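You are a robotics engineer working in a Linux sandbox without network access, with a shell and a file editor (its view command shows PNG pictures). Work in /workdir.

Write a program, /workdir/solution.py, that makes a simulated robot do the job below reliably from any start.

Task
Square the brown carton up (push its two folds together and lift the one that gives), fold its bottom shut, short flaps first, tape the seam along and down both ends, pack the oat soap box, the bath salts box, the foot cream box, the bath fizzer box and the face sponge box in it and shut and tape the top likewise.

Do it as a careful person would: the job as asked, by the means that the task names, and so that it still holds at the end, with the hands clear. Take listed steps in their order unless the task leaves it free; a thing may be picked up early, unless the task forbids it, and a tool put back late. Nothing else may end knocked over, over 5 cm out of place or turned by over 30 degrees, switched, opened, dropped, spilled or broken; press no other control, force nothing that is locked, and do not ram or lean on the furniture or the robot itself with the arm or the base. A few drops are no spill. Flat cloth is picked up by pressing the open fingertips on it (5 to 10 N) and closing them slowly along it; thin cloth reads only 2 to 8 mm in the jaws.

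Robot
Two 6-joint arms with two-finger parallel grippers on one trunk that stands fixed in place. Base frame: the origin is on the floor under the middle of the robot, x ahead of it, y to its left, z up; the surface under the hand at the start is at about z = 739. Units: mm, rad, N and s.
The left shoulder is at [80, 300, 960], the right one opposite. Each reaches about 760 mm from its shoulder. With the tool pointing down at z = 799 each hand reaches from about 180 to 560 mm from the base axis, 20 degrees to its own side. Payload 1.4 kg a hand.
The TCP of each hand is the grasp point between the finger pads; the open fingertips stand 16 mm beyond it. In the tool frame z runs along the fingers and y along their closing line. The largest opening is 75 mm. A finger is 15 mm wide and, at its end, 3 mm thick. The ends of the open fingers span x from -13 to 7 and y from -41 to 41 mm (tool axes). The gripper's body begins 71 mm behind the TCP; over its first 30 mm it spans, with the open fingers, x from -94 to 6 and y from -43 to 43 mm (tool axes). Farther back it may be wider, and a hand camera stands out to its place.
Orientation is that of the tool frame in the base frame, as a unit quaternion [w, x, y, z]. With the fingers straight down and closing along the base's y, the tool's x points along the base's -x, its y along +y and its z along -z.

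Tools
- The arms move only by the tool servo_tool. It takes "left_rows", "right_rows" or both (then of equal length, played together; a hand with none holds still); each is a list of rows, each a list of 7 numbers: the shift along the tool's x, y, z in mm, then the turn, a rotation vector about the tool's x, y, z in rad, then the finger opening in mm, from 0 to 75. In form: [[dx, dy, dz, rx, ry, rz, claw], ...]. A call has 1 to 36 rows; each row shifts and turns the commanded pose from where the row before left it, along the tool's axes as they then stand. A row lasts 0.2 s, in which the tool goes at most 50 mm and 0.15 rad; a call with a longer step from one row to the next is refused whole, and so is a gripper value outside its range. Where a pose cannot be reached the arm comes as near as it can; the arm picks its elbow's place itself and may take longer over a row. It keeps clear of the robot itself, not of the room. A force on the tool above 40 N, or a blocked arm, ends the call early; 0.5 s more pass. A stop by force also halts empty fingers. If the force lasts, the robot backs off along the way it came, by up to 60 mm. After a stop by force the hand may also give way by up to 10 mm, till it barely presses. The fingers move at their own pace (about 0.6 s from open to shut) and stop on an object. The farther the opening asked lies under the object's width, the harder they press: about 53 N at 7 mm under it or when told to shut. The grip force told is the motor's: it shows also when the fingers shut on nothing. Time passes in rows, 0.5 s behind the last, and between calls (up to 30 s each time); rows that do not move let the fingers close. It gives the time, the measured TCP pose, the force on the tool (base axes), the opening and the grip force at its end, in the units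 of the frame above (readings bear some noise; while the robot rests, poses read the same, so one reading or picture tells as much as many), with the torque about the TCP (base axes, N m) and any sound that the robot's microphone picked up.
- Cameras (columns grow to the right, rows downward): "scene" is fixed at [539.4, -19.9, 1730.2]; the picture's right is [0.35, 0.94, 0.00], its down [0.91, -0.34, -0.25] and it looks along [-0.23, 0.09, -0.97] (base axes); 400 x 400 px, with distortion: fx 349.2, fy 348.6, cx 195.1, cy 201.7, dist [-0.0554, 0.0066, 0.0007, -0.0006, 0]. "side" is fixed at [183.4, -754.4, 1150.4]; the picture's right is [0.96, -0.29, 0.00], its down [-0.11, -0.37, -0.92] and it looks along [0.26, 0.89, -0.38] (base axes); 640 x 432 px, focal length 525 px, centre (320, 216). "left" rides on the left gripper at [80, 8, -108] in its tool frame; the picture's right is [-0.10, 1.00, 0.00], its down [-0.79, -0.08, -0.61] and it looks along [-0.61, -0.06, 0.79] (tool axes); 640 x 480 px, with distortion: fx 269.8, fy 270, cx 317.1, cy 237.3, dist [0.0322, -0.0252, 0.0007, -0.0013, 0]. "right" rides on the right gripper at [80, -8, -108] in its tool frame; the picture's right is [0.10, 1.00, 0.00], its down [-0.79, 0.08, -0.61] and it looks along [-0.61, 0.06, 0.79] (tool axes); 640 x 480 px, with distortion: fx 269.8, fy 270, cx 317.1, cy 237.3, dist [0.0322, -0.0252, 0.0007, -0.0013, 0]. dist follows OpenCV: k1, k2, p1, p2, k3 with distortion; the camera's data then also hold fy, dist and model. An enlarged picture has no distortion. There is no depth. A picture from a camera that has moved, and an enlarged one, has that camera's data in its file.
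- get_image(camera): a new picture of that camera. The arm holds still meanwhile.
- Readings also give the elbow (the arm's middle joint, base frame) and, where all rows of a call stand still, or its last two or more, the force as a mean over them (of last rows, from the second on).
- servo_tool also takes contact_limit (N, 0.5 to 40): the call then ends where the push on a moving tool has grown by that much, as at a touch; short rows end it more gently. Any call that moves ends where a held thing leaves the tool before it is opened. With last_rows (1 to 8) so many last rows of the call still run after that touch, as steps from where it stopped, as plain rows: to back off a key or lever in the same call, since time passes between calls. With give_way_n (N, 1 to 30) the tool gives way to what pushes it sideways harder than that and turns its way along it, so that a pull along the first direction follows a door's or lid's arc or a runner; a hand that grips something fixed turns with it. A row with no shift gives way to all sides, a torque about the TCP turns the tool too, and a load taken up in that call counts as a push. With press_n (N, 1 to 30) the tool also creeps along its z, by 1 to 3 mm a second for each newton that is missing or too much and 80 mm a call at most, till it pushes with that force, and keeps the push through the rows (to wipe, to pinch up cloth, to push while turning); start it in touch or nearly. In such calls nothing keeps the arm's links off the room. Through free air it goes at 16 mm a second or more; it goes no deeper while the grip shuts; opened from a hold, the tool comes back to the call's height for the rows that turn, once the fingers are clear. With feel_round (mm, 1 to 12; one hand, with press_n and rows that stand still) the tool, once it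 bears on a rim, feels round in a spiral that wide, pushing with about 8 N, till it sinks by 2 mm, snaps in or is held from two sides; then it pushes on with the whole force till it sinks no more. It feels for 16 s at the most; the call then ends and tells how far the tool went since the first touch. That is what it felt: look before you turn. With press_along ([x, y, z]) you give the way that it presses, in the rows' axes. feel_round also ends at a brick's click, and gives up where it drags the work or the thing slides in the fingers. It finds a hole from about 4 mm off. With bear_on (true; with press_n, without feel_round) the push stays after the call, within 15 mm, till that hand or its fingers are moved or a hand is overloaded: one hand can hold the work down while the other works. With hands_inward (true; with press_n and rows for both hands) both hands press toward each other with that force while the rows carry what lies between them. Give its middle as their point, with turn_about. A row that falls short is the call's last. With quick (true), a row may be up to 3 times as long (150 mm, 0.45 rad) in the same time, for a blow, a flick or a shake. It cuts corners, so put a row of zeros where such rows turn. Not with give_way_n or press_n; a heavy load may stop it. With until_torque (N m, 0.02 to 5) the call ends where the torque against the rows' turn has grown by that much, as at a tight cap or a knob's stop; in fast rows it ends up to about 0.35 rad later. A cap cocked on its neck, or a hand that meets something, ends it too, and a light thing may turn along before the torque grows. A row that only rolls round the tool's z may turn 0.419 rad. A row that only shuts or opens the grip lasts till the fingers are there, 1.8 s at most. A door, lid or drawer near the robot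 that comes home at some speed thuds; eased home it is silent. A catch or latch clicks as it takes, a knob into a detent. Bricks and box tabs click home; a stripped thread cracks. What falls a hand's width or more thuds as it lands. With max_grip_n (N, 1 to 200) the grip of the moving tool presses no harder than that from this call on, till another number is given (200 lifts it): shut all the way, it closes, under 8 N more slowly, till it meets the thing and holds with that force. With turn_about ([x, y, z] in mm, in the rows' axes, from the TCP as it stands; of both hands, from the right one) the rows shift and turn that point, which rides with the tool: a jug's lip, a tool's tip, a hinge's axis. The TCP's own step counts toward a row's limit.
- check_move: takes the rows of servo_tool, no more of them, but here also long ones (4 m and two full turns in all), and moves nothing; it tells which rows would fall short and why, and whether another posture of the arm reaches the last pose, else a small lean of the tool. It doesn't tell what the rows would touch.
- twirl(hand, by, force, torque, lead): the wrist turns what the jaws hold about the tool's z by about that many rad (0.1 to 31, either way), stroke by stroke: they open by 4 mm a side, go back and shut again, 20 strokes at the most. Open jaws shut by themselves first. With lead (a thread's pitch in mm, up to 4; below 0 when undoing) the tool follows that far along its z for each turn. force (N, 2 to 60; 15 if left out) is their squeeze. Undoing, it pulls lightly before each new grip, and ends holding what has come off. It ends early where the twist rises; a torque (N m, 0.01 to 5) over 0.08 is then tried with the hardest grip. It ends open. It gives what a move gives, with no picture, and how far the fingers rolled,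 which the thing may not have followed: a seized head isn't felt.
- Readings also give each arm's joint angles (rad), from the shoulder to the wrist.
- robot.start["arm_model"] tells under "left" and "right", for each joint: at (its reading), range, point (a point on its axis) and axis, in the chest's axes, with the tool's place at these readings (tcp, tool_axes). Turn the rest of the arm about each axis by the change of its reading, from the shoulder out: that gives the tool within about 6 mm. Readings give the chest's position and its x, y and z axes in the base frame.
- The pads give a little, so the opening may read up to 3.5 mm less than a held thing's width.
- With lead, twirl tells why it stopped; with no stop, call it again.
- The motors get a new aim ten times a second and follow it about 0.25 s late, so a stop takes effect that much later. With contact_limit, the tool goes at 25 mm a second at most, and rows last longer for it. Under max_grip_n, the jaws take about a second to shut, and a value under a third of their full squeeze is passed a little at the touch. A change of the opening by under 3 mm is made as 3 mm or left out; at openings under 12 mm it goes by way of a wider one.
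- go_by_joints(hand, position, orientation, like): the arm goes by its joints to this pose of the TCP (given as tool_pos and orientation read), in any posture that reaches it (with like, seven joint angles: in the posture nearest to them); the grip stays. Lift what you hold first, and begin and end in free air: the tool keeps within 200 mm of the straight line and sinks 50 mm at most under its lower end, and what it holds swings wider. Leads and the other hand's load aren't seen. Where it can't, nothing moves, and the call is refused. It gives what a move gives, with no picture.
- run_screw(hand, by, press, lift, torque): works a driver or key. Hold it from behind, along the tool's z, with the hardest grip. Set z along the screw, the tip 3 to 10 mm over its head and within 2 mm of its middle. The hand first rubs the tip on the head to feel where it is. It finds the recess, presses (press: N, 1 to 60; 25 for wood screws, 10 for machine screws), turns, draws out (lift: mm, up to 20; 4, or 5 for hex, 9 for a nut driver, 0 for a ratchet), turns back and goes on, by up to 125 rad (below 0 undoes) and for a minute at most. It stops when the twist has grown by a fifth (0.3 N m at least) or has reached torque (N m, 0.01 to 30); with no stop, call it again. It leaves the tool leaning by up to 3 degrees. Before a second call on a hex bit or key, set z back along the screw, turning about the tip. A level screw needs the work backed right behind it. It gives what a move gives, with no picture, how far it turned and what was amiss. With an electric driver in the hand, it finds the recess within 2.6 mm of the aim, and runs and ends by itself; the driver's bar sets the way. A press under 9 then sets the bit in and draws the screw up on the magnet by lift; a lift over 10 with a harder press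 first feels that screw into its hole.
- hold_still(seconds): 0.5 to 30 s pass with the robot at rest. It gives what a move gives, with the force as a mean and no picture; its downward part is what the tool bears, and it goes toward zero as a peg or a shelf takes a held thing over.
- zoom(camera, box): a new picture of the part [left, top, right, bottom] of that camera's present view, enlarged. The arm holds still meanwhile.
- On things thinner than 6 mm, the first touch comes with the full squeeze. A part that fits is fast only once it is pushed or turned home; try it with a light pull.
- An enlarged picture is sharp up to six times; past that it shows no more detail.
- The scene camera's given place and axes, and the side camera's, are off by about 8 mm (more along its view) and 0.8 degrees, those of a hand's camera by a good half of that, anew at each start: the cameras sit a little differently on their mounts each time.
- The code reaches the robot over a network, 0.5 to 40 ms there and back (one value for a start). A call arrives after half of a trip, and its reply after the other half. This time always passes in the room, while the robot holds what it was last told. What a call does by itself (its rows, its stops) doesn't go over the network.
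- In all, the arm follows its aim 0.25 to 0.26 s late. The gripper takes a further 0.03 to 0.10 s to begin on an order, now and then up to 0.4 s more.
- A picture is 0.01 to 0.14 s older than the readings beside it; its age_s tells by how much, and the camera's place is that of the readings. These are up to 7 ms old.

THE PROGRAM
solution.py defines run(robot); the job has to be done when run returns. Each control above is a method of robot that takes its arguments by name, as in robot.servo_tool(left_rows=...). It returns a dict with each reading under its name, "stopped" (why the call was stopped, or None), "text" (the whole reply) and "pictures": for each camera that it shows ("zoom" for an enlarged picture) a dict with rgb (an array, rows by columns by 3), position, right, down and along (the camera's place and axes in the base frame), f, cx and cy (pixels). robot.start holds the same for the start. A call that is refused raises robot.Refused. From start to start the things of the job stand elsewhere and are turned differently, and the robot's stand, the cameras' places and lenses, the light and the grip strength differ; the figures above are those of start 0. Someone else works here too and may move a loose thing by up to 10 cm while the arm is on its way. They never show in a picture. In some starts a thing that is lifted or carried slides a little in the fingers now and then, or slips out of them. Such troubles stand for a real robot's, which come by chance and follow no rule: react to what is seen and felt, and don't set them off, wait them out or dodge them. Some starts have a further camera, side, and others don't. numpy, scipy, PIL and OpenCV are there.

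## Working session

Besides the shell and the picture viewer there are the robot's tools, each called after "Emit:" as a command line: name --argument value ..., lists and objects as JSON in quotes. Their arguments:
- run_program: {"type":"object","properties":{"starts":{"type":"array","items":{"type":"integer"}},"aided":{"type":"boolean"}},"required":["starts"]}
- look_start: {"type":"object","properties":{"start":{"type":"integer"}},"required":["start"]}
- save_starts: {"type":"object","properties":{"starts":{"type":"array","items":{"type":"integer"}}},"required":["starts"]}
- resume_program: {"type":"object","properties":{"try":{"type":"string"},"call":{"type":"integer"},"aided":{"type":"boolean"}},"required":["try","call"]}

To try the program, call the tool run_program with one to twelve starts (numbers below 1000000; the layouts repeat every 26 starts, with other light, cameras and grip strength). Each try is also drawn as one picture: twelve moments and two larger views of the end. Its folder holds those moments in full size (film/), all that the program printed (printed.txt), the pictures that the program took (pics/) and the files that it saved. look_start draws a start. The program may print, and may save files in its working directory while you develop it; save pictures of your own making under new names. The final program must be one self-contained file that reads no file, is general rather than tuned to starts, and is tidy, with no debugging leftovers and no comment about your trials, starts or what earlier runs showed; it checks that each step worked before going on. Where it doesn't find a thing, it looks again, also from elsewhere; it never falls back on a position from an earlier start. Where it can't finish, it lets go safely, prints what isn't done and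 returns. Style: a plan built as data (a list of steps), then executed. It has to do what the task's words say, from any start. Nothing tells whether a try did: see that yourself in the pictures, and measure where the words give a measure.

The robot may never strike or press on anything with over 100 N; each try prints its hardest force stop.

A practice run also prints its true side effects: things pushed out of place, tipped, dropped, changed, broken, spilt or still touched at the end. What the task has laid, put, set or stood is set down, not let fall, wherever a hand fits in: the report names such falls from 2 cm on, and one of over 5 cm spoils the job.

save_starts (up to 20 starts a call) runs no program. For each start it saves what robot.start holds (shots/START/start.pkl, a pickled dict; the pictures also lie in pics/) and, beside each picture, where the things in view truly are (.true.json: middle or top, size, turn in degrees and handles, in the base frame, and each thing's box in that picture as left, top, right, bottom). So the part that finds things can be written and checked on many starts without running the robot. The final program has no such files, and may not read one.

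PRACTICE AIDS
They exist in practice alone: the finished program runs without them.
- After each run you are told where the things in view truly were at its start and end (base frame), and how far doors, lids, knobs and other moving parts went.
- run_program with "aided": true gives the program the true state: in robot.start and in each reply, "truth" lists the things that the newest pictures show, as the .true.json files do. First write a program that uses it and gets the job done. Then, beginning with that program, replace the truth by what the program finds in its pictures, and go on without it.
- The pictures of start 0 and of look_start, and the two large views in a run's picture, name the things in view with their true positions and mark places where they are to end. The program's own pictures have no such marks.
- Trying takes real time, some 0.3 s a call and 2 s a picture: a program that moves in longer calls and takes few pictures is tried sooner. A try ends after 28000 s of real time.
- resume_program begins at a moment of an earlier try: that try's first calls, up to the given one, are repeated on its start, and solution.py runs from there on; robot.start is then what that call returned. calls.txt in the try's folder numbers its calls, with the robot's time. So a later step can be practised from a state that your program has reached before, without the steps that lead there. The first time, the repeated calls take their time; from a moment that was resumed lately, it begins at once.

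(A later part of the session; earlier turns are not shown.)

```bash
cd /workdir; ls; wc -l src/*.py; cat src/g_job.py
```

```text
__pycache__
at.sh
cal
dev
dry.sh
dsum.sh
go.sh
last.sh
lg.sh
old
pics
runs
shots
solution.py
src
start0
tools.py
v
   207 src/a_geometry.py
   335 src/b_motion.py
   236 src/c_vision.py
   437 src/d_find.py
   264 src/e_paths.py
   258 src/f_bench.py
   674 src/g_job.py
  2411 total
from f_bench import *

# ---------------------------------------------------------------- the ways to do each thing

SWINGS = sorted(range(-72, 73, 12), key=abs)
INWARD = [R for R in TURNS if R[1, 2] > 0.45 and R[2, 2] < -0.4]
SLANTS = sorted(itertools.product(range(-60, 61, 15), (0, 10, -10, 20, -20), (0, 12, -12, 24, -24)),
                key=lambda slant: np.abs(slant) @ (1, 4, 3))
# A fingertip holds on an upright wall with its flat side, but not with its end.
BEARINGS = [(lean, tilt, roll + flip) for tilt, roll in ((36, 0), (31, 33), (31, -33), (25, 50), (25, -50))
            for lean in (25, 45, 5, 65) for flip in (0, 180)]
GUN_GRASPS = [gun_grasp(lean, flip) for lean in (0, 15, 30, 42, 52) for flip in (1, -1)]
GUN = load("tape gun", None, TAPING_GRASP)


def slidings(course, point, out, force):
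    """The ways for each hand to lead the carton through some states."""
    body, poses = course[0].bounds(), [carton.pose for carton in course]
    return [Ways(functools.partial(sliding, body, poses, h, point + s * out * (body.half + 3), s * out, force), BEARINGS)
            for h, s in SIDE.items()]


def draggings(course, point, out, force):
    """The ways for each hand to drag the flat carton by its upper face."""
    body, poses = course[0].bounds(), [carton.pose for carton in course]
    return [ways(functools.partial(sliding, body, poses, h, point + s * out, -EY, force),
                 (10, 25, 40), [0], (0, 75, -75)) for h, s in SIDE.items()]


def squarings(carton, trays):
    """The ways for each hand alone, and for both at the same place along their folds."""
    @functools.cache
    def outline(hand, *option):
        return {hand: [aim for k, aim in enumerate(squaring(carton, trays, hand, *option)) if k in (0, 1, 3, 6, 9)]}

    left, right = (ways(functools.partial(outline, h), (0, -20, 20), (42, 36, 30), (0.2, 0, 0.4, 0.6)) for h in SIDE)
    return [left, right, together(left, right, lambda a, b: a[0] == b[0])]


def reachings(carton):
    return ways(lambda hand, swing: standing(carton, None, hand, swing, 1 if swing > 0 else -1), SIDE, SWINGS)


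def creasings(carton, *flaps):
    """The ways to crease each of some flaps, if it still needs that."""
    return [ways(functools.partial(creasing, carton, k), SIDE, SWINGS, (1, -1), (0, 22, -22, 44, -44))
            for k in flaps if carton.flaps[k] < 14]


def short_foldings(carton):
    """The ways to crease each flap, and to press them with each hand alone and with both together."""
    one = functools.cache(functools.partial(short_folding, carton))
    left, right = (ways(functools.partial(one, h), (15, 30, 0, 40), (0, 15 * s, 30 * s)) for h, s in SIDE.items())
    return [left, right, *creasings(carton, 0, 2), together(left, right)]


def long_foldings(carton, side):
    return ways(functools.partial(long_folding, carton, side), (0, 45, -45, 80, -80), SIDE, ROOFS)


def holdings(carton):
    right = [gun_aim(carton.top, place) for place in (READY, *STRIP[1][:2])]
    return ways(lambda lean: {"right": right, "left": holding(carton, lean)["left"][::2]}, (35, 25, 45), load=GUN)


def steadyings(carton):
    """The gun's way over the far half of the seam, and the ways for the left hand beside it."""
    right = [gun_aim(carton.top, place) for place in (*STRIP[2][:2], *STRIP[3][:2], TEAR)]

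    def both(R, along):
        left = steadying(carton.top, R, along)["left"]
        return {"right": right, "left": left[:1] * 2 + left[2:] * 3}
    return [ways(lambda: {"right": right}, load=GUN), ways(both, INWARD, (50, 90), load=GUN)]


def tapings(carton):
    alone, steadied = steadyings(carton)
    return [alone, holdings(carton), steadied]


def closings(carton):
    half_shut = carton.bent(1, 45)
    return [*tapings(carton), long_foldings(carton, 1), long_foldings(half_shut, -1),
            *creasings(carton, 1), *creasings(half_shut, 3)]


def rolled(carton):
    """The carton as it rolls a quarter turn over its far foot edge."""
    bounds = carton.bounds()
    corner = np.sign((np.cross(UP, carton.pose.R[:, 0]) + UP) @ carton.pose.R) * (0, 1, 1)
    edge = bounds.pose @ Pose(-corner * bounds.half)
    return [carton._replace(pose=edge @ Pose(ZERO, turn(EX, a)) @ edge.inverse() @ carton.pose)
            for a in range(0, 91, 15)]


def rollings(carton):
    """The fingertips lift it by points low on the near side, between which it swings."""
    R, course = carton.pose.R, rolled(carton)
    return slidings(course, np.cross(UP, R[:, 0]) @ R * (0, 48, 36) - 14 * UP @ R, EX, 8)


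def placings(carton):
    return [ways(functools.partial(placing, carton, GIFTS[name] / 2, slot, 35 * bool(slot.under)),
                 (12, 5, 0), (0, -8), (0, 180), (20, 0)) for name, slot in SLOTS.items()]


# ---------------------------------------------------------------- the job

class Job(Bench):
    """The steps. Each does what is still missing of its goal, and raises Failed if it falls short."""

    fold_height, aside = 9, 0

    def approach(self, paths):
        """Bring the hands to the first aims of their paths, and an idle one out of the way."""
        rig = self.rig
        for h in SIDE:
            if h not in paths and not rig.arms[h].load.weight:
                rig.park(h)
        for h, path in paths.items():
            if h == "left" and "right" in paths and rig.gaps(h, rig.arms[h].solve(path[0].pose)[0], 0, rig.blocks) < 30:
                rig.park("right")
            rig.travel(h, path[0])

    def follow(self, paths, first=1, last=None, **options):
        self.rig.move({h: path[first:last] for h, path in paths.items()}, **options)

    def let_go(self):
        """Bring the hands clear, and put what they hold back where it lay."""
        self.rig.withdraw()
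        for h, arm in self.rig.arms.items():
            if arm.load.weight:
                self.set_down(h, self.place(arm.load.names[0]))
        self.rig.park()

    # ------------------------------------------------------------ moving things

    def carry(self, both, options, states):
        """Lead the carton between two fingertips; on the way it may come to be in any of some states."""
        paths = {h: way.make(*option)[h] for h, way, option in zip(SIDE, both, options)}
        self.approach(paths)
        self.guesses += states
        self.chosen = options
        self.rig.lead({h: path[1:-2] for h, path in paths.items()}, 12)
        self.note("lags", option=self.rig.lags[3 - len(paths["left"]):])  # DEV
        self.follow(paths, -2, speed=12)

    def leading(self, carton, last, least):
        """The ease of sliding the carton to a pose, and the ways and options of two fingertips that do it."""
        leadings = draggings if carton.is_flat else slidings
        if carton.is_flat:
            force, grips = 5, [(vec(x, -3, along), (140 - x) * EX) for x in (25, 65) for along in (0, 35, -35)]
        else:
            force, z = (6 + len(self.packed) / 2, 10) if carton.below else (2 + carton.flaps[0] / 22, -22)
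            grips = [(vec(0, along, z), s * EX) for along in (0, 35, -35) for s in (1, -1)]
            if abs(carton.pose.R[2, 2]) > 0.9:
                grips += [(vec(along, 0, z), s * EY) for along in (0, 60, -60) for s in (1, -1)]
        rough, fine = carton.course(last, 4), carton.course(last, 1 + int(apart(carton.pose, last) / 25))
        rooms = [self.room(state.bounds(), overhang=55) for state in rough]
        room = min(rooms[1:]) - min(0, rooms[0] + 5)
        best = least, None
        for point, out in grips:
            ease, options = min(0.32, 0.2 + room / 60) - norm(point) / 600, []
            for way in leadings(rough, point, out, force):
                if ease > best[0] and (rough[2].pose.R @ out)[1] > 0:
                    rated, option, _ = self.rate(way, ["table"], enough=0.28, least=best[0])
                    ease, options = min(ease, rated), [*options, option]
            if options and ease > best[0]:
                best = ease, (leadings(fine + fine[-1:], point, out, force), options)
        return best

    def slide(self, goal):
        """Slide the carton to a goal, or to a stage from where another grip leads on."""
        carton, last = self.carton, goal
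        best, grip = self.leading(carton, goal, 0)
        for out, swing in itertools.product((0, 45, 90), (0.5, 0.3, 0.7, 0, 1)):
            if best > 0.17:
                break
            stage = Pose((carton.pose.p + goal.p) / 2 + out * EX, carton.pose.toward(goal, swing).R)
            ease, first = self.leading(carton, stage, best)
            if first:
                ease = min(ease, self.leading(carton._replace(pose=stage), goal, best or 0.01)[0])
            if ease > best:
                best, grip, last = ease, first, stage
        if not grip:
            raise Failed("the arms have no room for moving the carton")
        self.note("slide", ease=best, option=(last, grip[0][0].make.args[3], grip[1]))  # DEV
        self.carry(*grip, [carton.at(state.pose) for state in carton.course(last, 2)[:0:-1]])
        self.expect(carton.at(last))
        self.see_carton()

    def bring(self, needs, *space):
        """Move the carton to where the hands can do what is needed."""
        for slides in range(5):
            goal = self.station(self.carton, needs, *space)
            if apart(goal.pose, self.carton.pose) < 1 + 8 * slides:
                return
            self.slide(goal.pose)

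    def pickings(self, name, pose, hand, grasp):
        """Down to a thing, with the fingers open round it."""
        blocks = self.rig.blocks
        wide = min(75, 20 + 2 * np.abs(grasp.R[:, 1]) @ blocks[name].half) if name in GIFTS else 60
        way = UP - 0.5 * (pose @ grasp).R[:, 2] * (1, 1, 0)
        near = [Block(block.pose + -6 * UP * other.endswith("tray"), block.half)
                for other, block in blocks.items() if other not in (name, "handle")]
        return {hand: [Aim(pose @ grasp + up * way, round(wide), ZERO, near) for up in (70, 32, 0)]}

    def take(self, name, hand, grasp):
        """Look at a thing from just over it, grip it and lift it."""
        rig, moved = self.rig, np.inf
        for _ in range(7):
            before, half = self.place(name), rig.blocks[name].half
            over, *down = self.pickings(name, before, hand, grasp)[hand]
            if rig.ease({hand: [over, *down]}, (*rig.blocks, "other arm")) < -0.2:
                raise Failed("the %s has been moved out of the hand's reach" % name)
            if apart(over.pose, rig.arms[hand].aim.pose) > 30:
                self.approach({hand: [over]})
            if moved < 4:
                break
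            rig.wait(0.5)
            seen = self.see(name, [self.eyes.look(hand)])
            turns = range(0, 360, 90 if half[0] == half[1] else 180) if name in GIFTS else [0]
            self.mark(name, min((seen @ level(0, 0, 0, yaw) for yaw in turns), key=lambda pose: apart(pose, before)))
            moved = norm(seen.p - before.p)
        lag = rig.steer(hand, down, 12)
        rig.grip(hand, 0, GENTLY if name in GIFTS else 200)
        self.note("grip", option=(lag, rig.width(hand), rig.reading[hand + "_grasp_force"]))  # DEV
        rig.arms[hand].load = load(name, half, squared(grasp))
        thickness = 2 * half[np.abs(grasp.R[:, 1]).argmax()] if name in GIFTS else 22
        if (not -5 < rig.width(hand) - thickness < 3 + apart(grasp, squared(grasp)) / 3
                or self.see_load(hand, *(grasp.inverse().p, 2) * (name in GIFTS)) > 14):
            self.release(hand, over.grip)
            raise Failed("the fingers have missed the " + name)
        is_free = rig.gaps(hand, rig.arms[hand].solve(over.pose)[0], 0, rig.blocks) > 5
        rig.move({hand: Aim((over if is_free else down[0]).pose, 0)}, 15)

    def release(self, hand, opening):
        self.rig.arms[hand].load = NO_LOAD
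        self.rig.grip(hand, opening, GENTLY)
        self.rig.grip(hand, opening)

    def set_down(self, hand, pose):
        rig, arm = self.rig, self.rig.arms[hand]
        name = arm.load.names[0]
        self.approach({hand: [Aim(pose @ arm.load.grasp + 60 * UP, 0)]})
        self.see_load(hand)
        over, _, low = self.pickings(name, pose, hand, arm.load.grasp)[hand]
        rig.move({hand: Aim(low.pose + 12 * UP, 0)}, 15)
        arm.load = NO_LOAD
        self.mark(name, pose)
        try:
            rig.move({hand: Aim(low.pose, 0)}, 4, rest=1)
        finally:
            self.release(hand, low.grip)
        rig.move({hand: over})
        self.see(name, [self.eyes.look(hand)])

    def relay(self, name, hand, grasps, places, later):
        """Move a thing to one of some places, where the hand that needs it can take it in a later grasp."""
        def rate(pose, grasps, least=-1, by=hand):
            takings = ways(functools.partial(self.pickings, name, pose, by), grasps)
            return self.rate(takings, self.rig.blocks, enough=EASY, least=least)[0]

        eases = np.minimum([rate(self.place(name), [grasp]) for grasp in grasps], 0.1)
        likely = [k for k in np.argsort(-eases, kind="stable")[:4 if name in GIFTS else 10] if eases[k] >= -0.15]
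        best, choice = -0.2, None
        for place in places:
            then = rate(place, later, best, PACKER if name in GIFTS else "right")
            for k in likely if then > best else ():
                ease = min(then, rate(place, [squared(grasps[k])], best), EASY) + eases[k] - max(eases)
                if ease > best:
                    best, choice = ease, (grasps[k], place)
            if best >= 0.2:
                break
        if not choice:
            raise Failed("the arm has no room for moving the " + name)
        self.note("relay", ease=best, option=(max(eases), choice[1], choice[0].R))  # DEV
        self.take(name, hand, choice[0])
        self.set_down(hand, choice[1])

    # ------------------------------------------------------------ squaring

    def reach_folds(self):
        """Bring the fingertips down beside both folds; gives their paths."""
        carton, trays = self.carton, self.trays()
        options, _ = self.choose("squaring", squarings(carton, trays)[2], ["table"], 0.2, -0.4)
        paths = {h: squaring(carton, trays, h, *option, self.fold_height) for h, option in zip(SIDE, options)}
        self.approach(paths)
        self.guesses = [lying(carton.flat, angle) for angle in (34, 0, 22, 50, 70, 90)]
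        self.follow(paths, 1, 2, speed=10, rest=2)
        return paths

    def pry(self, paths):
        """Push the left fold against the right hand, which lifts the other fold till it gives."""
        rig = self.rig
        lags = {h: rig.lag(h, path[1]) for h, path in paths.items()}
< truncated lines 326-391 >
...       return ways(functools.partial(standing, first, last.pose), SIDE, SWINGS, (1, -1))

        upright = first._replace(pose=level(*first.pose.p[:2], self.height + first.foot, heading(first.pose.R[:, 0])))
        last = self.station(upright, lambda carton: [*needs(carton), standings(carton)])
        (hand, *_), paths = self.choose("standing the carton up", standings(last))
        self.approach(paths)
        self.guesses += [last, upright]
        try:
            self.follow(paths, 1, 5, speed=15, rest=2)
            self.follow(paths, 5, -2, speed=18)
            self.note("hangs", snap=last.pose.p)  # DEV
            self.follow(paths, -2, -1, speed=8, rest=1)
        finally:
            self.rig.grip(hand, 40)
        self.follow(paths, -1)
        self.expect(last, first)
        self.see_carton()
        if not self.carton.is_upright:
            raise Failed("the carton does not stand")

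    # ------------------------------------------------------------ folding

    def crease(self, k):
        for way in creasings(self.carton, k):
            (hand, *_), paths = self.choose("creasing a flap", way)
            self.approach(paths)
            try:
                self.follow(paths, 1, 3, speed=14, rest=3)
                self.follow(paths, 3, 5, speed=12, rest=10)
                self.note("creased", snap=None)  # DEV
                self.follow(paths, 5, 6, speed=12)
            finally:
                self.rig.grip(hand, 40)
            self.follow(paths, 6, speed=14)
            self.expect(self.carton.bent(k, 25))
            self.see_carton()
        if creasings(self.carton, k):
            raise Failed("a flap has not been creased")

    def fold_short(self):
        self.bring(short_foldings)
        self.crease(0)
        self.crease(2)
        self.bring(short_foldings)
        _, paths = self.choose("the short flaps", short_foldings(self.carton)[-1])
        self.approach(paths)
        self.follow(paths, speed=10)
        self.note("in", snap=None)  # DEV
        self.rig.wait(15)
        self.rig.move({h: [Aim(aim.pose, 0) for aim in path[-2:2:-1]] for h, path in paths.items()}, 15)
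        self.expect(self.carton._replace(flaps=(90, 0, 90, 0)))
        self.rig.move({h: Aim(arm.aim.pose + 60 * UP, 0) for h, arm in self.rig.arms.items()})
        self.see_carton()
        if min(self.carton.flaps[::2]) < 81:
            raise Failed("a short flap does not stay down")

    def fold_long(self):
        self.bring(closings)
        for k in (1, 3):
            self.crease(k)
            if self.carton.flaps[k] < 34:
                _, paths = self.choose("a long flap", long_foldings(self.carton, 2 - k))
                self.approach(paths)
                self.follow(paths, 1, -2, speed=10, rest=1)
                self.note("long", snap=None)  # DEV
                self.follow(paths, -2, -1, speed=10)
                self.rig.wait(10)
                self.follow(paths, -1, speed=14)
                self.expect(self.carton.bent(k, 45))
                self.see_carton()
            if self.carton.flaps[k] < 34:
                raise Failed("a long flap has not been folded")

    def turn_over(self):
        if not self.carton.below:
            self.expect(Carton(self.carton.pose @ Pose(ZERO, turn(EX, 180)), below=90, skew=-self.carton.skew))
        while not self.carton.is_upright and self.carton.pose.R[2, 1] > -0.9:
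            self.bring(lambda carton: [*rollings(carton), reachings(rolled(carton)[-1])], lambda carton: rolled(carton)[::6])
            first, last = rolled(self.carton)[::6]
            both, further = rollings(first), rolled(last)[-1]
            self.carry(both, [self.choose("turning the carton over", way)[0] for way in both], [last, further])
            self.expect(last, first, further)
            self.see_carton()
            if abs(self.carton.pose.R[2, 2] - first.pose.R[2, 2]) < 0.5:
                raise Failed("the carton has not rolled over")
        self.stand(lambda carton: [*placings(carton), *short_foldings(carton)])

    # ------------------------------------------------------------ taping

    def turn_gun(self):
        """Lay the gun crosswise, unless the wrist can already take it the right way round."""
        def has_room(gun):
            (head, handle), own = gun_blocks(gun).values(), ("tape gun", "handle", "tape tray")
            return min(self.room(head, own), self.room(handle, own, 200)) > 22

        as_it_lies = ways(lambda: self.pickings("tape gun", self.gun, "right", TAPING_GRASP))
        if self.rate(as_it_lies, self.rig.blocks)[0] < -0.12:
            guns = (foot @ Pose(-part) for part in (HEEL, HUB * (1, 1, 0))
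                    for foot in self.spots("tape gun", vec(27, 24, 29), self.gun @ (part - 25 * EY)))
            self.relay("tape gun", "right", GUN_GRASPS, filter(has_room, guns), [TAPING_GRASP])

    def return_gun(self):
        homes = [self.gun_home @ level(*HUB, yaw) @ Pose(-HUB - back * EX) for back in (0, 15) for yaw in (0, 8, -8)]
        self.relay("tape gun", "right", GUN_GRASPS, homes, GUN_GRASPS)
        if apart(self.gun @ Pose(HUB), self.gun_home @ Pose(HUB)) > 50:
            raise Failed("the tape gun is not at its place")

    def hold(self):
        """Press the long flaps shut with the left hand."""
        paths = holding(self.carton, *self.choose("holding the flaps", holdings(self.carton), enough=EASY)[0])
        self.approach(paths)
        self.follow(paths, speed=10, rest=2)
        self.note("held", snap=None)  # DEV
        if self.rig.lag("left", paths["left"][-1])[2] < -14:
            raise Failed("the long flaps do not shut")

    def roll(self, stroke):
        """Press the roller on and run it along a stroke; tells whether tape was heard to come off."""
        rig, top, normal = self.rig, self.carton.top @ Pose(self.aside * EY), stroke.normal
        first, last, off = vec(*stroke.first), vec(*stroke.last), vec(normal[0], normal[2], 0)
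        press, trim, heard = 5.5 + 1.5 * normal[2], ZERO, len(rig.sounds)
        legs = np.linspace(first, last, 2 + int(norm((last - first)[:2]) / 22 + 0.5))
        self.see_load("right")
        grasp = rig.arms["right"].load.grasp
        o = []  # DEV
        for place, force in ((first + (24, 10, 0) * off, 0), (first, 1), *((leg, press) for leg in legs),
                             (last + 2 * off, 0), (last + 12 * off, 0)):
            aim = gun_aim(top, place, grasp, -force * normal)
            n = len(rig.sounds)  # DEV
            rig.move({"right": aim._replace(pose=aim.pose + top.R @ trim)}, 7, rest=1)
            lag = rig.lag("right", aim) @ top.R
            trim = np.clip(trim + 0.7 * (lag - normal * (lag @ normal) * (force > 0)), -20, 20)
            o.append("%d,%d,%d" % tuple(((place[0], 0, place[1]) - lag).round()) + "".join(w[0].upper() for w in rig.sounds[n:]))  # DEV
        self.note("roll", option=o[2:])  # DEV
        return rig.sounds[heard:].count("rip") >= len(legs) - 2

    def lay_strip(self, stroke):
        for self.aside in self.aside + vec(0, -16, 16):
            if self.roll(stroke):
                return
        raise Failed("the tape does not stick")

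    def tape(self):
        self.bring(tapings)
        rig, top = self.rig, self.carton.top

        def gun_at(place):
            return gun_aim(top, place, rig.arms["right"].load.grasp)

        steady = steadying(top, *self.choose("steadying the carton", steadyings(self.carton)[1])[0])
        self.turn_gun()
        self.take("tape gun", "right", TAPING_GRASP)
        self.hold()
        self.aside = 0
        self.guesses = [self.carton._replace(flaps=(90, angle) * 2) for angle in (90, 45)]
        rig.travel("right", gun_at(READY))
        self.lay_strip(STRIP[0])
        rig.move({"right": gun_at((-134, 42, 5))}, 10)
        self.lay_strip(STRIP[1])
        rig.shift("left", 60 * UP, speed=12)
        rig.travel("left", steady["left"][0])
        self.lay_strip(STRIP[2])
        rig.move({"right": gun_at((150, 24, 56))}, 10)
        self.follow(steady, speed=10, rest=1)
        self.lay_strip(STRIP[3])
        heard = len(rig.sounds)
        for lift in (0, 25, 50):
            if "snap" not in rig.sounds[heard:]:
                rig.move({"right": gun_at(TEAR + lift * EY)}, 15)
        self.note("cut", option=rig.sounds[heard:], snap=None)  # DEV
        rig.move({"left": steady["left"][1::-1]}, 12)
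        self.set_down("right", self.gun)
        views = self.eyes.watch(self.carton.pose.p)
        self.see_carton(views)
        bare = bare_spots(views, self.carton)
        self.note("tape", option=100 * bare_spots.contrasts)  # DEV
        if bare:
            raise Failed("the tape is missing in %d places" % bare)
        self.expect(self.carton._replace(flaps=(90,) * 4))

    # ------------------------------------------------------------ packing

    def make_ready(self):
        """Move the open carton to where the packing hand reaches into it."""
        self.bring(placings)

    def packings(self, name):
        box, hand, slot, base = self.rig.blocks[name], PACKER, SLOTS[name], self.base(name)

        def whole(lean, tilt, facing, yaw, entry):
            half = np.abs(turn(UP, facing) @ box.half)
            picked = self.pickings(name, box.pose, hand, gift_grasp(box.half, slot, facing, tilt))
            return {hand: picked[hand][::2] + placing(self.carton, half, slot, base, lean, tilt, yaw, entry)[hand]}
        return ways(whole, (12, 5, 0), (0, -8), facings(box.half), (0, 180), (20, 0))

    def fetch(self, name):
        """Set a box that is hard to reach down where the packing hand can take it from above."""
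        pose, half = self.rig.blocks[name]
        hand, wish = (PACKER, vec(400, 260, 0)) if pose.p[1] > -40 else (OTHER[PACKER], vec(420, 40, 0))
        grasps = [gift_grasp(half, SLOTS[name], facing, *slant) for slant in SLANTS for facing in facings(half)]
        self.relay(name, hand, grasps, self.spots(name, half, wish), grasps[:len(facings(half))])

    def pack(self, name):
        rig, hand = self.rig, PACKER
        if self.rate(self.packings(name), rig.blocks, enough=0.05)[0] < 0.05:
            self.fetch(name)
        (_, tilt, facing, *_), paths = self.choose("packing the " + name, self.packings(name), rig.blocks, 0.12)
        over, _, *path = paths[hand]
        grasp = gift_grasp(rig.blocks[name].half, SLOTS[name], facing, tilt)
        self.take(name, hand, grasp)
        rig.travel(hand, path[0])
        self.see_load(hand)
        slid = path[-1].pose.R @ (rig.arms[hand].load.centre - grasp.inverse().p)
        rig.steer(hand, shifted(path[1:-2], -slid), 14)
        for across in (0, 6, -6):
            down = shifted(path[-2:], across * self.carton.pose.R[:, 1] - slid)
            lag = rig.steer(hand, [down[0], *down], 14, 30)
            self.note("low", option=lag)  # DEV
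            if lag[2] > -9:
                break
        else:
            raise Failed("the %s does not go in" % name)
        self.release(hand, over.grip - 13)
        rig.move({hand: [Aim(aim.pose) for aim in path[-2:0:-1]]}, 14)
        half = np.abs(turn(UP, facing) @ rig.blocks[name].half).round(1)
        place = vec(0, 32 * SLOTS[name].side, FLOOR + self.base(name) + half[2])
        self.see_packed(name, Block(Pose(place), half), [self.eyes.look(hand)])
        self.note("placed", inside=1)  # DEV
        rig.move({hand: Aim(path[0].pose)})

    def spread(self):
        """Open the fingers between the two outer boxes, which slides them to the walls."""
        rig, hand = self.rig, PACKER
        across = np.mean([box.pose.p[1] for box in self.packed.values()])
        _, paths = self.choose("the gap in the carton", ways(functools.partial(spreading, self.carton, across),
                                                             (0, 180), (20, 0)))
        path, middle = paths[hand], self.carton.pose.R @ (0, -1 - across, 0)
        self.approach(paths)
        rig.steer(hand, path[1:], 14)
        rig.move({hand: [Aim(path[-1].pose + t * middle, 39 * t) for t in (0.35, 0.55, 0.75, 0.88, 1)]}, rest=3)
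        rig.move({hand: [Aim(aim.pose + middle, 20) for aim in path[:0:-1]]}, 14)
        views = [self.eyes.look(hand)]
        for name, (pose, half) in self.packed.items():
            self.see_packed(name, Block(Pose((pose.p[0], 44 * SLOTS[name].side, pose.p[2])), half), views)
        self.note("spread", inside=1)  # DEV
        rig.move({hand: Aim(path[0].pose)})
        if np.ptp([box.pose.p[1] for box in self.packed.values()]) < 93:
            raise Failed("the gap between the boxes is too narrow")

    # ------------------------------------------------------------ carrying the plan out

    def recover(self, step):
        """After a failure, bring the hands clear and see how things stand."""
        self.let_go()
        if self.carton:
            self.see_carton()
            for name in step.things:
                if name in GIFTS:
                    self.see_lost(name)
                else:
                    self.see_gun()

    def attempt(self, step):
        self.rig.doubted, self.chosen = (), []
        for tries in range(6):
            try:
                if tries:
                    self.recover(step)
                if not self.packed.keys() & step.things:
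                    step.action(self, *GIFTS.keys() & step.things)
                return True
            except Failed as trouble:
                print("%s: %s" % (step.goal, trouble))
                self.rig.doubted += tuple(map(str, self.chosen))
                self.note("failed", failed=1)  # DEV
        return False


Step = namedtuple("Step", "goal action things", defaults=((),))


def shutting(end):
    return [Step("fold the short %s flaps in" % end, Job.fold_short),
            Step("fold the long %s flaps over them" % end, Job.fold_long),
            Step("tape the %s seam along and down both ends" % end, Job.tape, ["tape gun"])]


def packing(*names):
    return [Step("pack the " + name, Job.pack, [name]) for name in names]


PLAN = [Step("find the things on the table", Job.survey),
        Step("push the carton's folds together and lift the one that gives", Job.unfold),
        Step("square the carton up", Job.square),
        Step("stand it with its bottom up", Job.stand),
        *shutting("bottom"),
        Step("turn the carton over", Job.turn_over),
        Step("bring it within reach", Job.make_ready),
        *packing("bath salts box", "oat soap box"),
        Step("make room between them", Job.spread),
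        *packing("foot cream box", "face sponge box", "bath fizzer box"),
        *shutting("top"),
        Step("put the tape gun back", Job.return_gun, ["tape gun"])]


def run(robot):
    job = Job(robot)
    for k, step in enumerate(PLAN):
        if not job.attempt(step):
            print("Not done: " + "; ".join(step.goal for step in PLAN[k:]))
            break
    job.attempt(Step("bring the hands clear", Job.let_go))
```

```bash
cd /workdir; sed -n 324,393p src/g_job.py; cat src/e_paths.py
```

```text
    def unfold(self):
        if self.carton.is_flat:
            self.bring(lambda carton: [*squarings(carton, self.trays())[:2], reachings(lying(carton.flat, 90))],
                       lambda carton: [carton, lying(carton.flat, 98)])
            self.pry(self.reach_folds())
            self.expect(*self.guesses)
            self.rig.withdraw()
            self.see_carton()
        if self.carton.is_flat:
            raise Failed("the carton has fallen flat again")

    def square(self):
        rig, flat = self.rig, self.carton.flat
        self.follow(self.reach_folds(), 2, speed=10)
        self.note("square", snap=None)  # DEV
        onward = overbending(flat, rig.pose("right"))
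        self.follow(onward, 0, 1, speed=6, rest=1)
        self.expect(*self.guesses[::-1])
        rig.shift("left", flat.R @ (-20, 0, 20))
        rig.shift("left", flat.R @ (-10, 0, 50))
        rig.park("left")
        self.follow(onward, 1, 4, speed=10)
        self.note("over", snap=None)  # DEV
        rig.wait(10)
        self.follow(onward, 4, speed=12)
        self.see_carton()
        if not -20 < self.carton.skew < 7:
            raise Failed("the carton does not stay square")

    def stand(self, needs=short_foldings):
        """Stand the lying carton at a place where the hands can do what is needed next."""
        if self.carton.is_upright:
            return
        if self.rate(reachings(self.carton), enough=0)[0] < 0:
            self.bring(lambda carton: [reachings(carton)])
        first = self.carton

        def standings(last):
            return ways(functools.partial(standing, first, last.pose), SIDE, SWINGS, (1, -1))

        upright = first._replace(pose=level(*first.pose.p[:2], self.height + first.foot, heading(first.pose.R[:, 0])))
        last = self.station(upright, lambda carton: [*needs(carton), standings(carton)])
        (hand, *_), paths = self.choose("standing the carton up", standings(last))
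        self.approach(paths)
        self.guesses += [last, upright]
        try:
            self.follow(paths, 1, 5, speed=15, rest=2)
            self.follow(paths, 5, -2, speed=18)
            self.note("hangs", snap=last.pose.p)  # DEV
            self.follow(paths, -2, -1, speed=8, rest=1)
        finally:
            self.rig.grip(hand, 40)
        self.follow(paths, -1)
        self.expect(last, first)
        self.see_carton()
        if not self.carton.is_upright:
            raise Failed("the carton does not stand")

    # ------------------------------------------------------------ folding

    def crease(self, k):
        for way in creasings(self.carton, k):
            (hand, *_), paths = self.choose("creasing a flap", way)
            self.approach(paths)
            try:
                self.follow(paths, 1, 3, speed=14, rest=3)
                self.follow(paths, 3, 5, speed=12, rest=10)
                self.note("creased", snap=None)  # DEV
                self.follow(paths, 5, 6, speed=12)
from d_find import *

# ---------------------------------------------------------------- paths of the hands
# Each function gives {hand: [aims]}; the first aim of a path is clear of the work.


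def tip_aim(frame, point, R, grip=0, force=ZERO, near=()):
    """An aim for the fingertips, with place, axes and force given in a frame."""
    return Aim(frame @ tip_at(vec(*point), R), grip, frame.R @ force, near)


def leaning(hand, point, lean):
    """Tool axes that point down and lean away from the hand's shoulder."""
    return turn(UP, heading(point - SHOULDER * (1, SIDE[hand], 1))) @ turn(EY, -lean) @ DOWN


def sliding(body, course, hand, point, out, force, lean, tilt, roll):
    """One of two fingertips that lead a body through some poses; it bears on a point of a face.

    The fingers are tilted toward that face, and rolled from where their flat side would meet it.
    """
    def aim(at, gap, lift, push):
        normal, R = at.R @ out, leaning(hand, at @ point, lean)
        if tilt:
            R = axes(-normal, np.cross(normal, R[:, 2])) @ turn(EX, tilt - 90)
        near = [body._replace(pose=at @ course[0].inverse() @ body.pose)]
        return Aim(tip_at(at @ point + gap * normal + lift * UP, R @ turn(UP, roll)), 0, -push * normal, near)

    first = [aim(course[0], *step) for step in ((30, 50, 0), (12, 0, 0), (5, 0, 0), (0, 0, 2))]
    last = [aim(course[-1], *step) for step in ((12, 0, 0), (30, 50, 0))]
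    return {hand: first + [aim(at, 0, 0, force) for at in course] + last}


def squaring(carton, trays, hand, along, lean, ahead, crease=9):
    """Down beside both folds, into them, up with the right one, and on till the carton is square.

    While it is flat, one right fingertip stands on the table and the other is as high as the crease;
    once it has opened, the right fingers straddle the fold and open with it. The left ones slide up
    to their fold nearly upright, as a leaning tip would dig in, and then lean away from the rising wall.
    """
    table, start = carton.flat @ Pose((8 * carton.is_flat - 75, along, -7)), 90 - carton.skew
    first, down = (19, -4 * UP) if carton.is_flat else (5, ZERO)

    def aim(s, point, force=ZERO, angle=0):
        slant = np.interp(angle, (35, 70), (10, lean)) if s > 0 else -lean
        R = axes(vec(sin(slant), ahead + angle / 400, -cos(slant)), -EY)
        wide = crease / sin(lean) - 4 if carton.is_flat else np.interp(max(angle, start), (35, 50, 90), (34, 39, 56))
        grip = round(wide) * (s < 0)
        beside = vec(cos(lean), 0, -sin(lean)) if carton.is_flat else vec(-cos(lean), 0, 0.2 - sin(lean))
        return tip_aim(table, point + grip / 2 * beside, R, grip, force, trays)

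    def corner(angle):
        return vec(112 + 150 * cos(angle), 0, 4 + 150 * sin(angle))

    def squeeze(angle):
        return np.interp(angle, (30, 50, 70, 90), (first, 8, 5.5, 4.5)) * unit(corner(angle) + (110, 0, -4))

    fold, other, push = vec(-113, 0, 2), corner(start) + (1, 0, -2), squeeze(start)
    angles = np.maximum((10, 22, 35, 50, 70, 90), start)
    if hand == "left":
        return [aim(1, fold + (-20, 0, 70)), aim(1, fold - 17 * EX, -3 * UP), aim(1, fold, vec(5, 0, -2)),
                aim(1, fold, push * EX - 3 * UP), *(aim(1, fold, squeeze(a) * EX - 2 * UP, a) for a in angles)]
    return [aim(-1, other + (12, 0, 70)), aim(-1, other - down + vec(16, 0, 4) * (not carton.is_flat), down),
            aim(-1, other - down, down - 2 * unit(push)), aim(-1, other - down, down - push),
            *(aim(-1, corner(a), -squeeze(a), a) for a in angles)]


def overbending(flat, square):
    """Press the raised corner on, far past square, so that the creases set."""
    def aim(angle, down, left, lift=0):
        shift = flat.R @ (150 * cos(angle), 0, 150 * sin(angle) - 150 + lift)
        return Aim(square + shift, None, -flat.R @ (left, 0, down))

    return {"right": [aim(92, 15, 3), aim(105, 14, 2), aim(120, 10, 2), aim(136, 9, 2.5, 5),
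                      *(aim(angle, 0, 0, 8) for angle in (135, 120, 105, 90)), aim(80, 0, 0, 60)]}


def flap_grasp(hinge, bend, swing, flip):
    """The tool pose that holds a flap by its faces; its hinge runs along x, with y into the carton."""
    z = turn(EY, swing) @ -UP
    return hinge @ Pose(ZERO, turn(EX, -bend)) @ Pose(62 * UP, axes(z, flip * np.cross(z, EY)))


def standing(carton, last, hand, swing, flip):
    """Take the upper long flap of the lying carton, tip it up, carry it by that flap and set it down."""
    first, foot = carton.pose, carton.foot

    def aim(pose, bend, grip, weight=0):
        return Aim(flap_grasp(pose @ Pose((0, -77, 51)), bend, swing, flip), grip, weight * UP)

    def tipped(angle):
        return first @ Pose((0, 79, -foot), turn(EX, angle)) @ Pose((0, -79, foot))

    before = aim(first + -15 * UP, -22, 70)._replace(near=Carton(first + -15 * UP, (0, 0, 0, -22)).panels()[4:8])
    path = [Aim(before.pose + first.R @ (0, -17, 42), 70), before]
    if last:
        path += [aim(first, -22, 20), aim(tipped(10), -12, 12), aim(tipped(16), -6, 0, 1), aim(tipped(22), 0, 0, 1)]
        for t in (0.25, 0.5, 0.75, 1):
            pose = tipped(22).toward(last, t)
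            lowest = pose.p[2] - np.abs(pose.R[2]) @ (114, 79, foot)
            path.append(aim(pose + (last.p[2] - foot + 32 - lowest) * UP, 0, 0, 1.5))
        path += [aim(last, 0, 0), Aim(aim(last, 0, 0).pose.back(55), 40)]
    return {hand: path}


def creasing(carton, k, hand, swing, flip, along):
    """Pinch a flap and turn it in, which breaks its crease with no push on the carton."""
    hinge = carton.pose @ level(0, 0, 0, 90 * k) @ level((112, 77)[k % 2], along, (47, 51)[k % 2], 90)
    near, start = [panel for other, panel in enumerate(carton.panels()[4:8]) if other != k], carton.flaps[k]

    def aim(bend, grip, off=0):
        return Aim(flap_grasp(hinge, bend, swing, flip).back(off) + off / 3 * UP, grip, ZERO, near)

    return {hand: [aim(start, 50, 36), aim(start, 50), aim(start, 0), aim(25, 0), aim(48, 0), aim(28, 0),
                   aim(28, 40), aim(28, 40, 36)]}


def short_folding(carton, hand, ahead, twist):
    """The fingertips press a creased short flap far in."""
    s, path = SIDE[hand], []
    near = [Block(pose, half + 3 * EX) for pose, half in Carton(carton.pose).panels()[5:8:2]]
    for angle in np.maximum((10, 35, 60, 80, 100, 120, 140), carton.flaps[1 - s] - 15):
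        z = np.tan(np.radians([-s * 36, -np.interp(angle, (30, 100), (ahead, 0)), -45]))
        out, normal = vec(-s * sin(angle), 0, cos(angle)), vec(s * cos(angle), 0, sin(angle))
        path.append(tip_aim(carton.top, vec(110 * s, 0, -4) + 55 * out + 6 * normal, turn(UP, twist) @ axes(z, s * EX),
                            0, -min(6, 3 * len(path)) * normal, near))
    return {hand: [Aim(path[0].pose.back(35), 0), *path]}


def ridge(R):
    """The edge of the shut fingers that faces -x: its angle from upright, and its run in y for each mm of that slope."""
    corners = np.array([(x, y, -87) for x in (-78, 6) for y in (-18, 18)]) @ R.T
    return max((heading((z, -x)), y / math.hypot(x, z)) for x, y, z in corners)


ROOFS = [(R, *ridge(R)) for R in TURNS if R[2, 2] > -0.6 and 56 < ridge(R)[0] < 68 and abs(ridge(R)[1]) < 1.5]


def long_folding(carton, side, along, hand, roof):
    """Fold one long flap in under the sloping side of the fingers, which keep clear of the other."""
    R, slope, run = roof
    hinge = carton.top @ level(along, 77 * side, 0, 90 * side)
    other = carton.top @ Pose((0, -77 * side, 0), turn(EX, -side * carton.flaps[2 + side])) @ Pose(37 * UP)
    near = [Block(other, vec(110, 2, 38)), Block(carton.pose, vec(114, 79, 47))]

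    def aim(angle, force):
        out, face = vec(-sin(angle), 0, cos(angle)), max(angle, slope)
        point, normal = 45 * out, vec(cos(face), 0, sin(face))
        if angle < slope:
            point = 75 * out + np.interp(angle, (0, 55), (20, 30)) * vec(sin(slope), 0, -cos(slope))
        return tip_aim(hinge, point + 5 * normal - 22 * run * EY, R, 0, -force * unit(normal + 0.7 * UP),
                       near if angle < 80 else near[:1])

    start = max(18, carton.flaps[2 - side] - 4)
    path = [aim(*step) for step in ((start, 0), (40, 4), (55, 5), (70, 8), (88, 13), (60, 0))]
    return {hand: [Aim(path[0].pose + 60 * UP, 0), *path, Aim(path[-1].pose + hinge.R @ (25, 0, 70), 0)]}


def holding(carton, lean):
    """One open finger on each long flap presses both shut."""
    top, middle = carton.top, np.clip(37.5 * (sin(carton.flaps[3]) - sin(carton.flaps[1])), -6, 6)
    R = axes(vec(-sin(lean), 0, -cos(lean)), EX)
    course = ((1, 100, 75, 0), (1, 66, 75, 0), (1, 45, 75, 3), (0.5, 25, 65, 8), (0, 4, 50, 17))
    return {"left": [tip_aim(top, (55, share * middle, z), R, grip, -force * UP)
                     for share, z, grip, force in course]}


def steadying(top, R, along):
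    """The left fingertips press on the far edge of the shut carton, beside the gun's way."""
    near = [Block(top @ Pose(-51 * UP), vec(114, 79, 52))]
    course = (((along, -105, 50), 0), ((along, -56, 20), 0), ((along, -56, 5), 15))
    return {"left": [tip_aim(top, point, R, 0, -force * UP, near) for point, force in course]}


GUN_BALLS = np.array([(0, 0, z, 13) for z in (-18, 0, 18)] + [(-12, 22, z, 10) for z in (-18, 18)]
                     + [(HUB[0] + 29 * cos(a), HUB[1] + 29 * sin(a), 0, 28) for a in range(0, 360, 45)]
                     + [(-45, 12, 0, 26)] + [(x, HANDLE[1], 0, 17) for x in range(-170, -290, -28)], float)


def gun_blocks(gun):
    return {"tape gun": Block(gun @ Pose((-75, 51, 0)), vec(87, 64, 29)),
            "handle": Block(gun @ Pose(HANDLE), vec(63, 11, 16))}


def gun_grasp(lean, flip):
    return Pose((-202 - 9 * flip, HANDLE[1], 0), axes(vec(sin(lean), 0, -cos(lean)), -flip * EX))


TAPING_GRASP = gun_grasp(8, -1)


Stroke = namedtuple("Stroke", "first last normal")
Stroke.__doc__ = "A run of the roller's middle between two (x, z, lean of the gun) over a face of the carton."
STRIP = [Stroke((-126, -48, 5), (-126, -6, 5), -EX), Stroke((-102, 15, 5), (-10, 15, 5), UP),
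         Stroke((-18, 15, 5), (103, 15, 56), UP), Stroke((126, -12, 56), (126, -48, 56), EX)]
READY, TEAR = vec(-156, -54, 5), vec(150, 45, 56)


def gun_aim(top, place, grasp=TAPING_GRASP, force=ZERO):
    x, z, lean = place
    gun = Pose((x, 0, z), axes(EY, vec(-sin(lean), 0, -cos(lean))))
    return Aim(top @ gun @ grasp, 0, top.R @ force)


Slot = namedtuple("Slot", "side under gap depth")
Slot.__doc__ = """Where a box goes: toward which long wall, and on which other box;
how far over that it is let go, and how far down its sides the fingers reach."""
SLOTS = {"bath salts box": Slot(-1, None, 10, 26), "oat soap box": Slot(1, None, 12, 21),
         "foot cream box": Slot(0, None, 14, 16), "face sponge box": Slot(-1, "bath salts box", 7, 19),
         "bath fizzer box": Slot(1, "oat soap box", 7, 24)}
FLOOR, BRIM = -45, 126
PACKER = "left"
GENTLY = 28


def facings(half):
    """The turns of the tool over a box in which the jaws span it."""
    return [yaw for yaw in (0, 180, 90, 270) if half[0 if yaw % 180 else 1] < 30]


def gift_grasp(half, slot, facing, tilt, cant=0, twist=0):
    """The tool pose on a box, tilted about the jaws' line, which may be canted and twisted."""
    R = turn(UP, twist) @ turn(EX, cant) @ turn(EY, tilt) @ axes(-UP, EX)
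    along, depth = (-1.4 * tilt, slot.depth) if abs(tilt) < 10 and not cant else ((8 + abs(twist) / 3) * sin(tilt), half[2] + 1)
    return level(0, 0, 0, facing) @ tip_at(vec(along, 0, half[2] - depth), R)


def squared(grasp):
    """A grasp after the shutting jaws have turned the thing square to them."""
    line = grasp.R[:, 1]
    return Pose(ZERO, Rotation.from_rotvec(np.cross(line, np.round(0.7 * line))).as_matrix()) @ grasp


def load(name, half, grasp):
    """The load that the tape gun is, or a box of this half size."""
    thing = grasp.inverse()
    if name in GIFTS:
        corners = thing @ np.array(list(itertools.product(*zip(8 - half, half - 8))))
        return Load((name,), grasp, np.column_stack([corners, np.full(8, 10)]), 1, thing.p, TIP)
    balls = np.column_stack([thing @ GUN_BALLS[:, :3], GUN_BALLS[:, 3]])
    return Load((name, "handle"), grasp, balls, 4.6, thing @ (-125, 45, -3), thing.p)


def entering(carton, pose, hang, entry):
    """Down between the flaps to a tool pose in the carton; over them the tool leans outward by entry."""
    near = [Block(at, half + (2, 3, 0)) for at, half in carton.panels()[:8]]

    def aim(z, inward, lean):
        at = carton.pose @ (pose + (0, -inward * pose.p[1], z - pose.p[2]))
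        return Aim(Pose(at.p, leaning(PACKER, at.p, lean) @ leaning(PACKER, at.p, 0).T @ at.R), 0, ZERO, near)

    return {PACKER: [aim(BRIM + hang + 22, 0.3, entry), aim(BRIM - 5, 0.3, 0.6 * entry),
                     aim(BRIM - 55, 0.3, 0.15 * entry), aim(pose.p[2] + 28, 0, 0), aim(pose.p[2], 0, 0)]}


def placing(carton, half, slot, base, lean, tilt, yaw, entry):
    box = Pose((0, slot.side * (24 + 1.15 * lean), FLOOR + base + slot.gap + half[2]),
               turn(EX, slot.side * lean) @ turn(UP, yaw))
    return entering(carton, box @ gift_grasp(half, slot, 0, tilt), 2 * half[2] + half[0] * sin(entry), entry)


def spreading(carton, across, yaw, entry):
    """The shut fingers go down between the two outer boxes."""
    return entering(carton, tip_at(vec(0, across, FLOOR + 23), turn(UP, yaw) @ DOWN), 20, entry)
```

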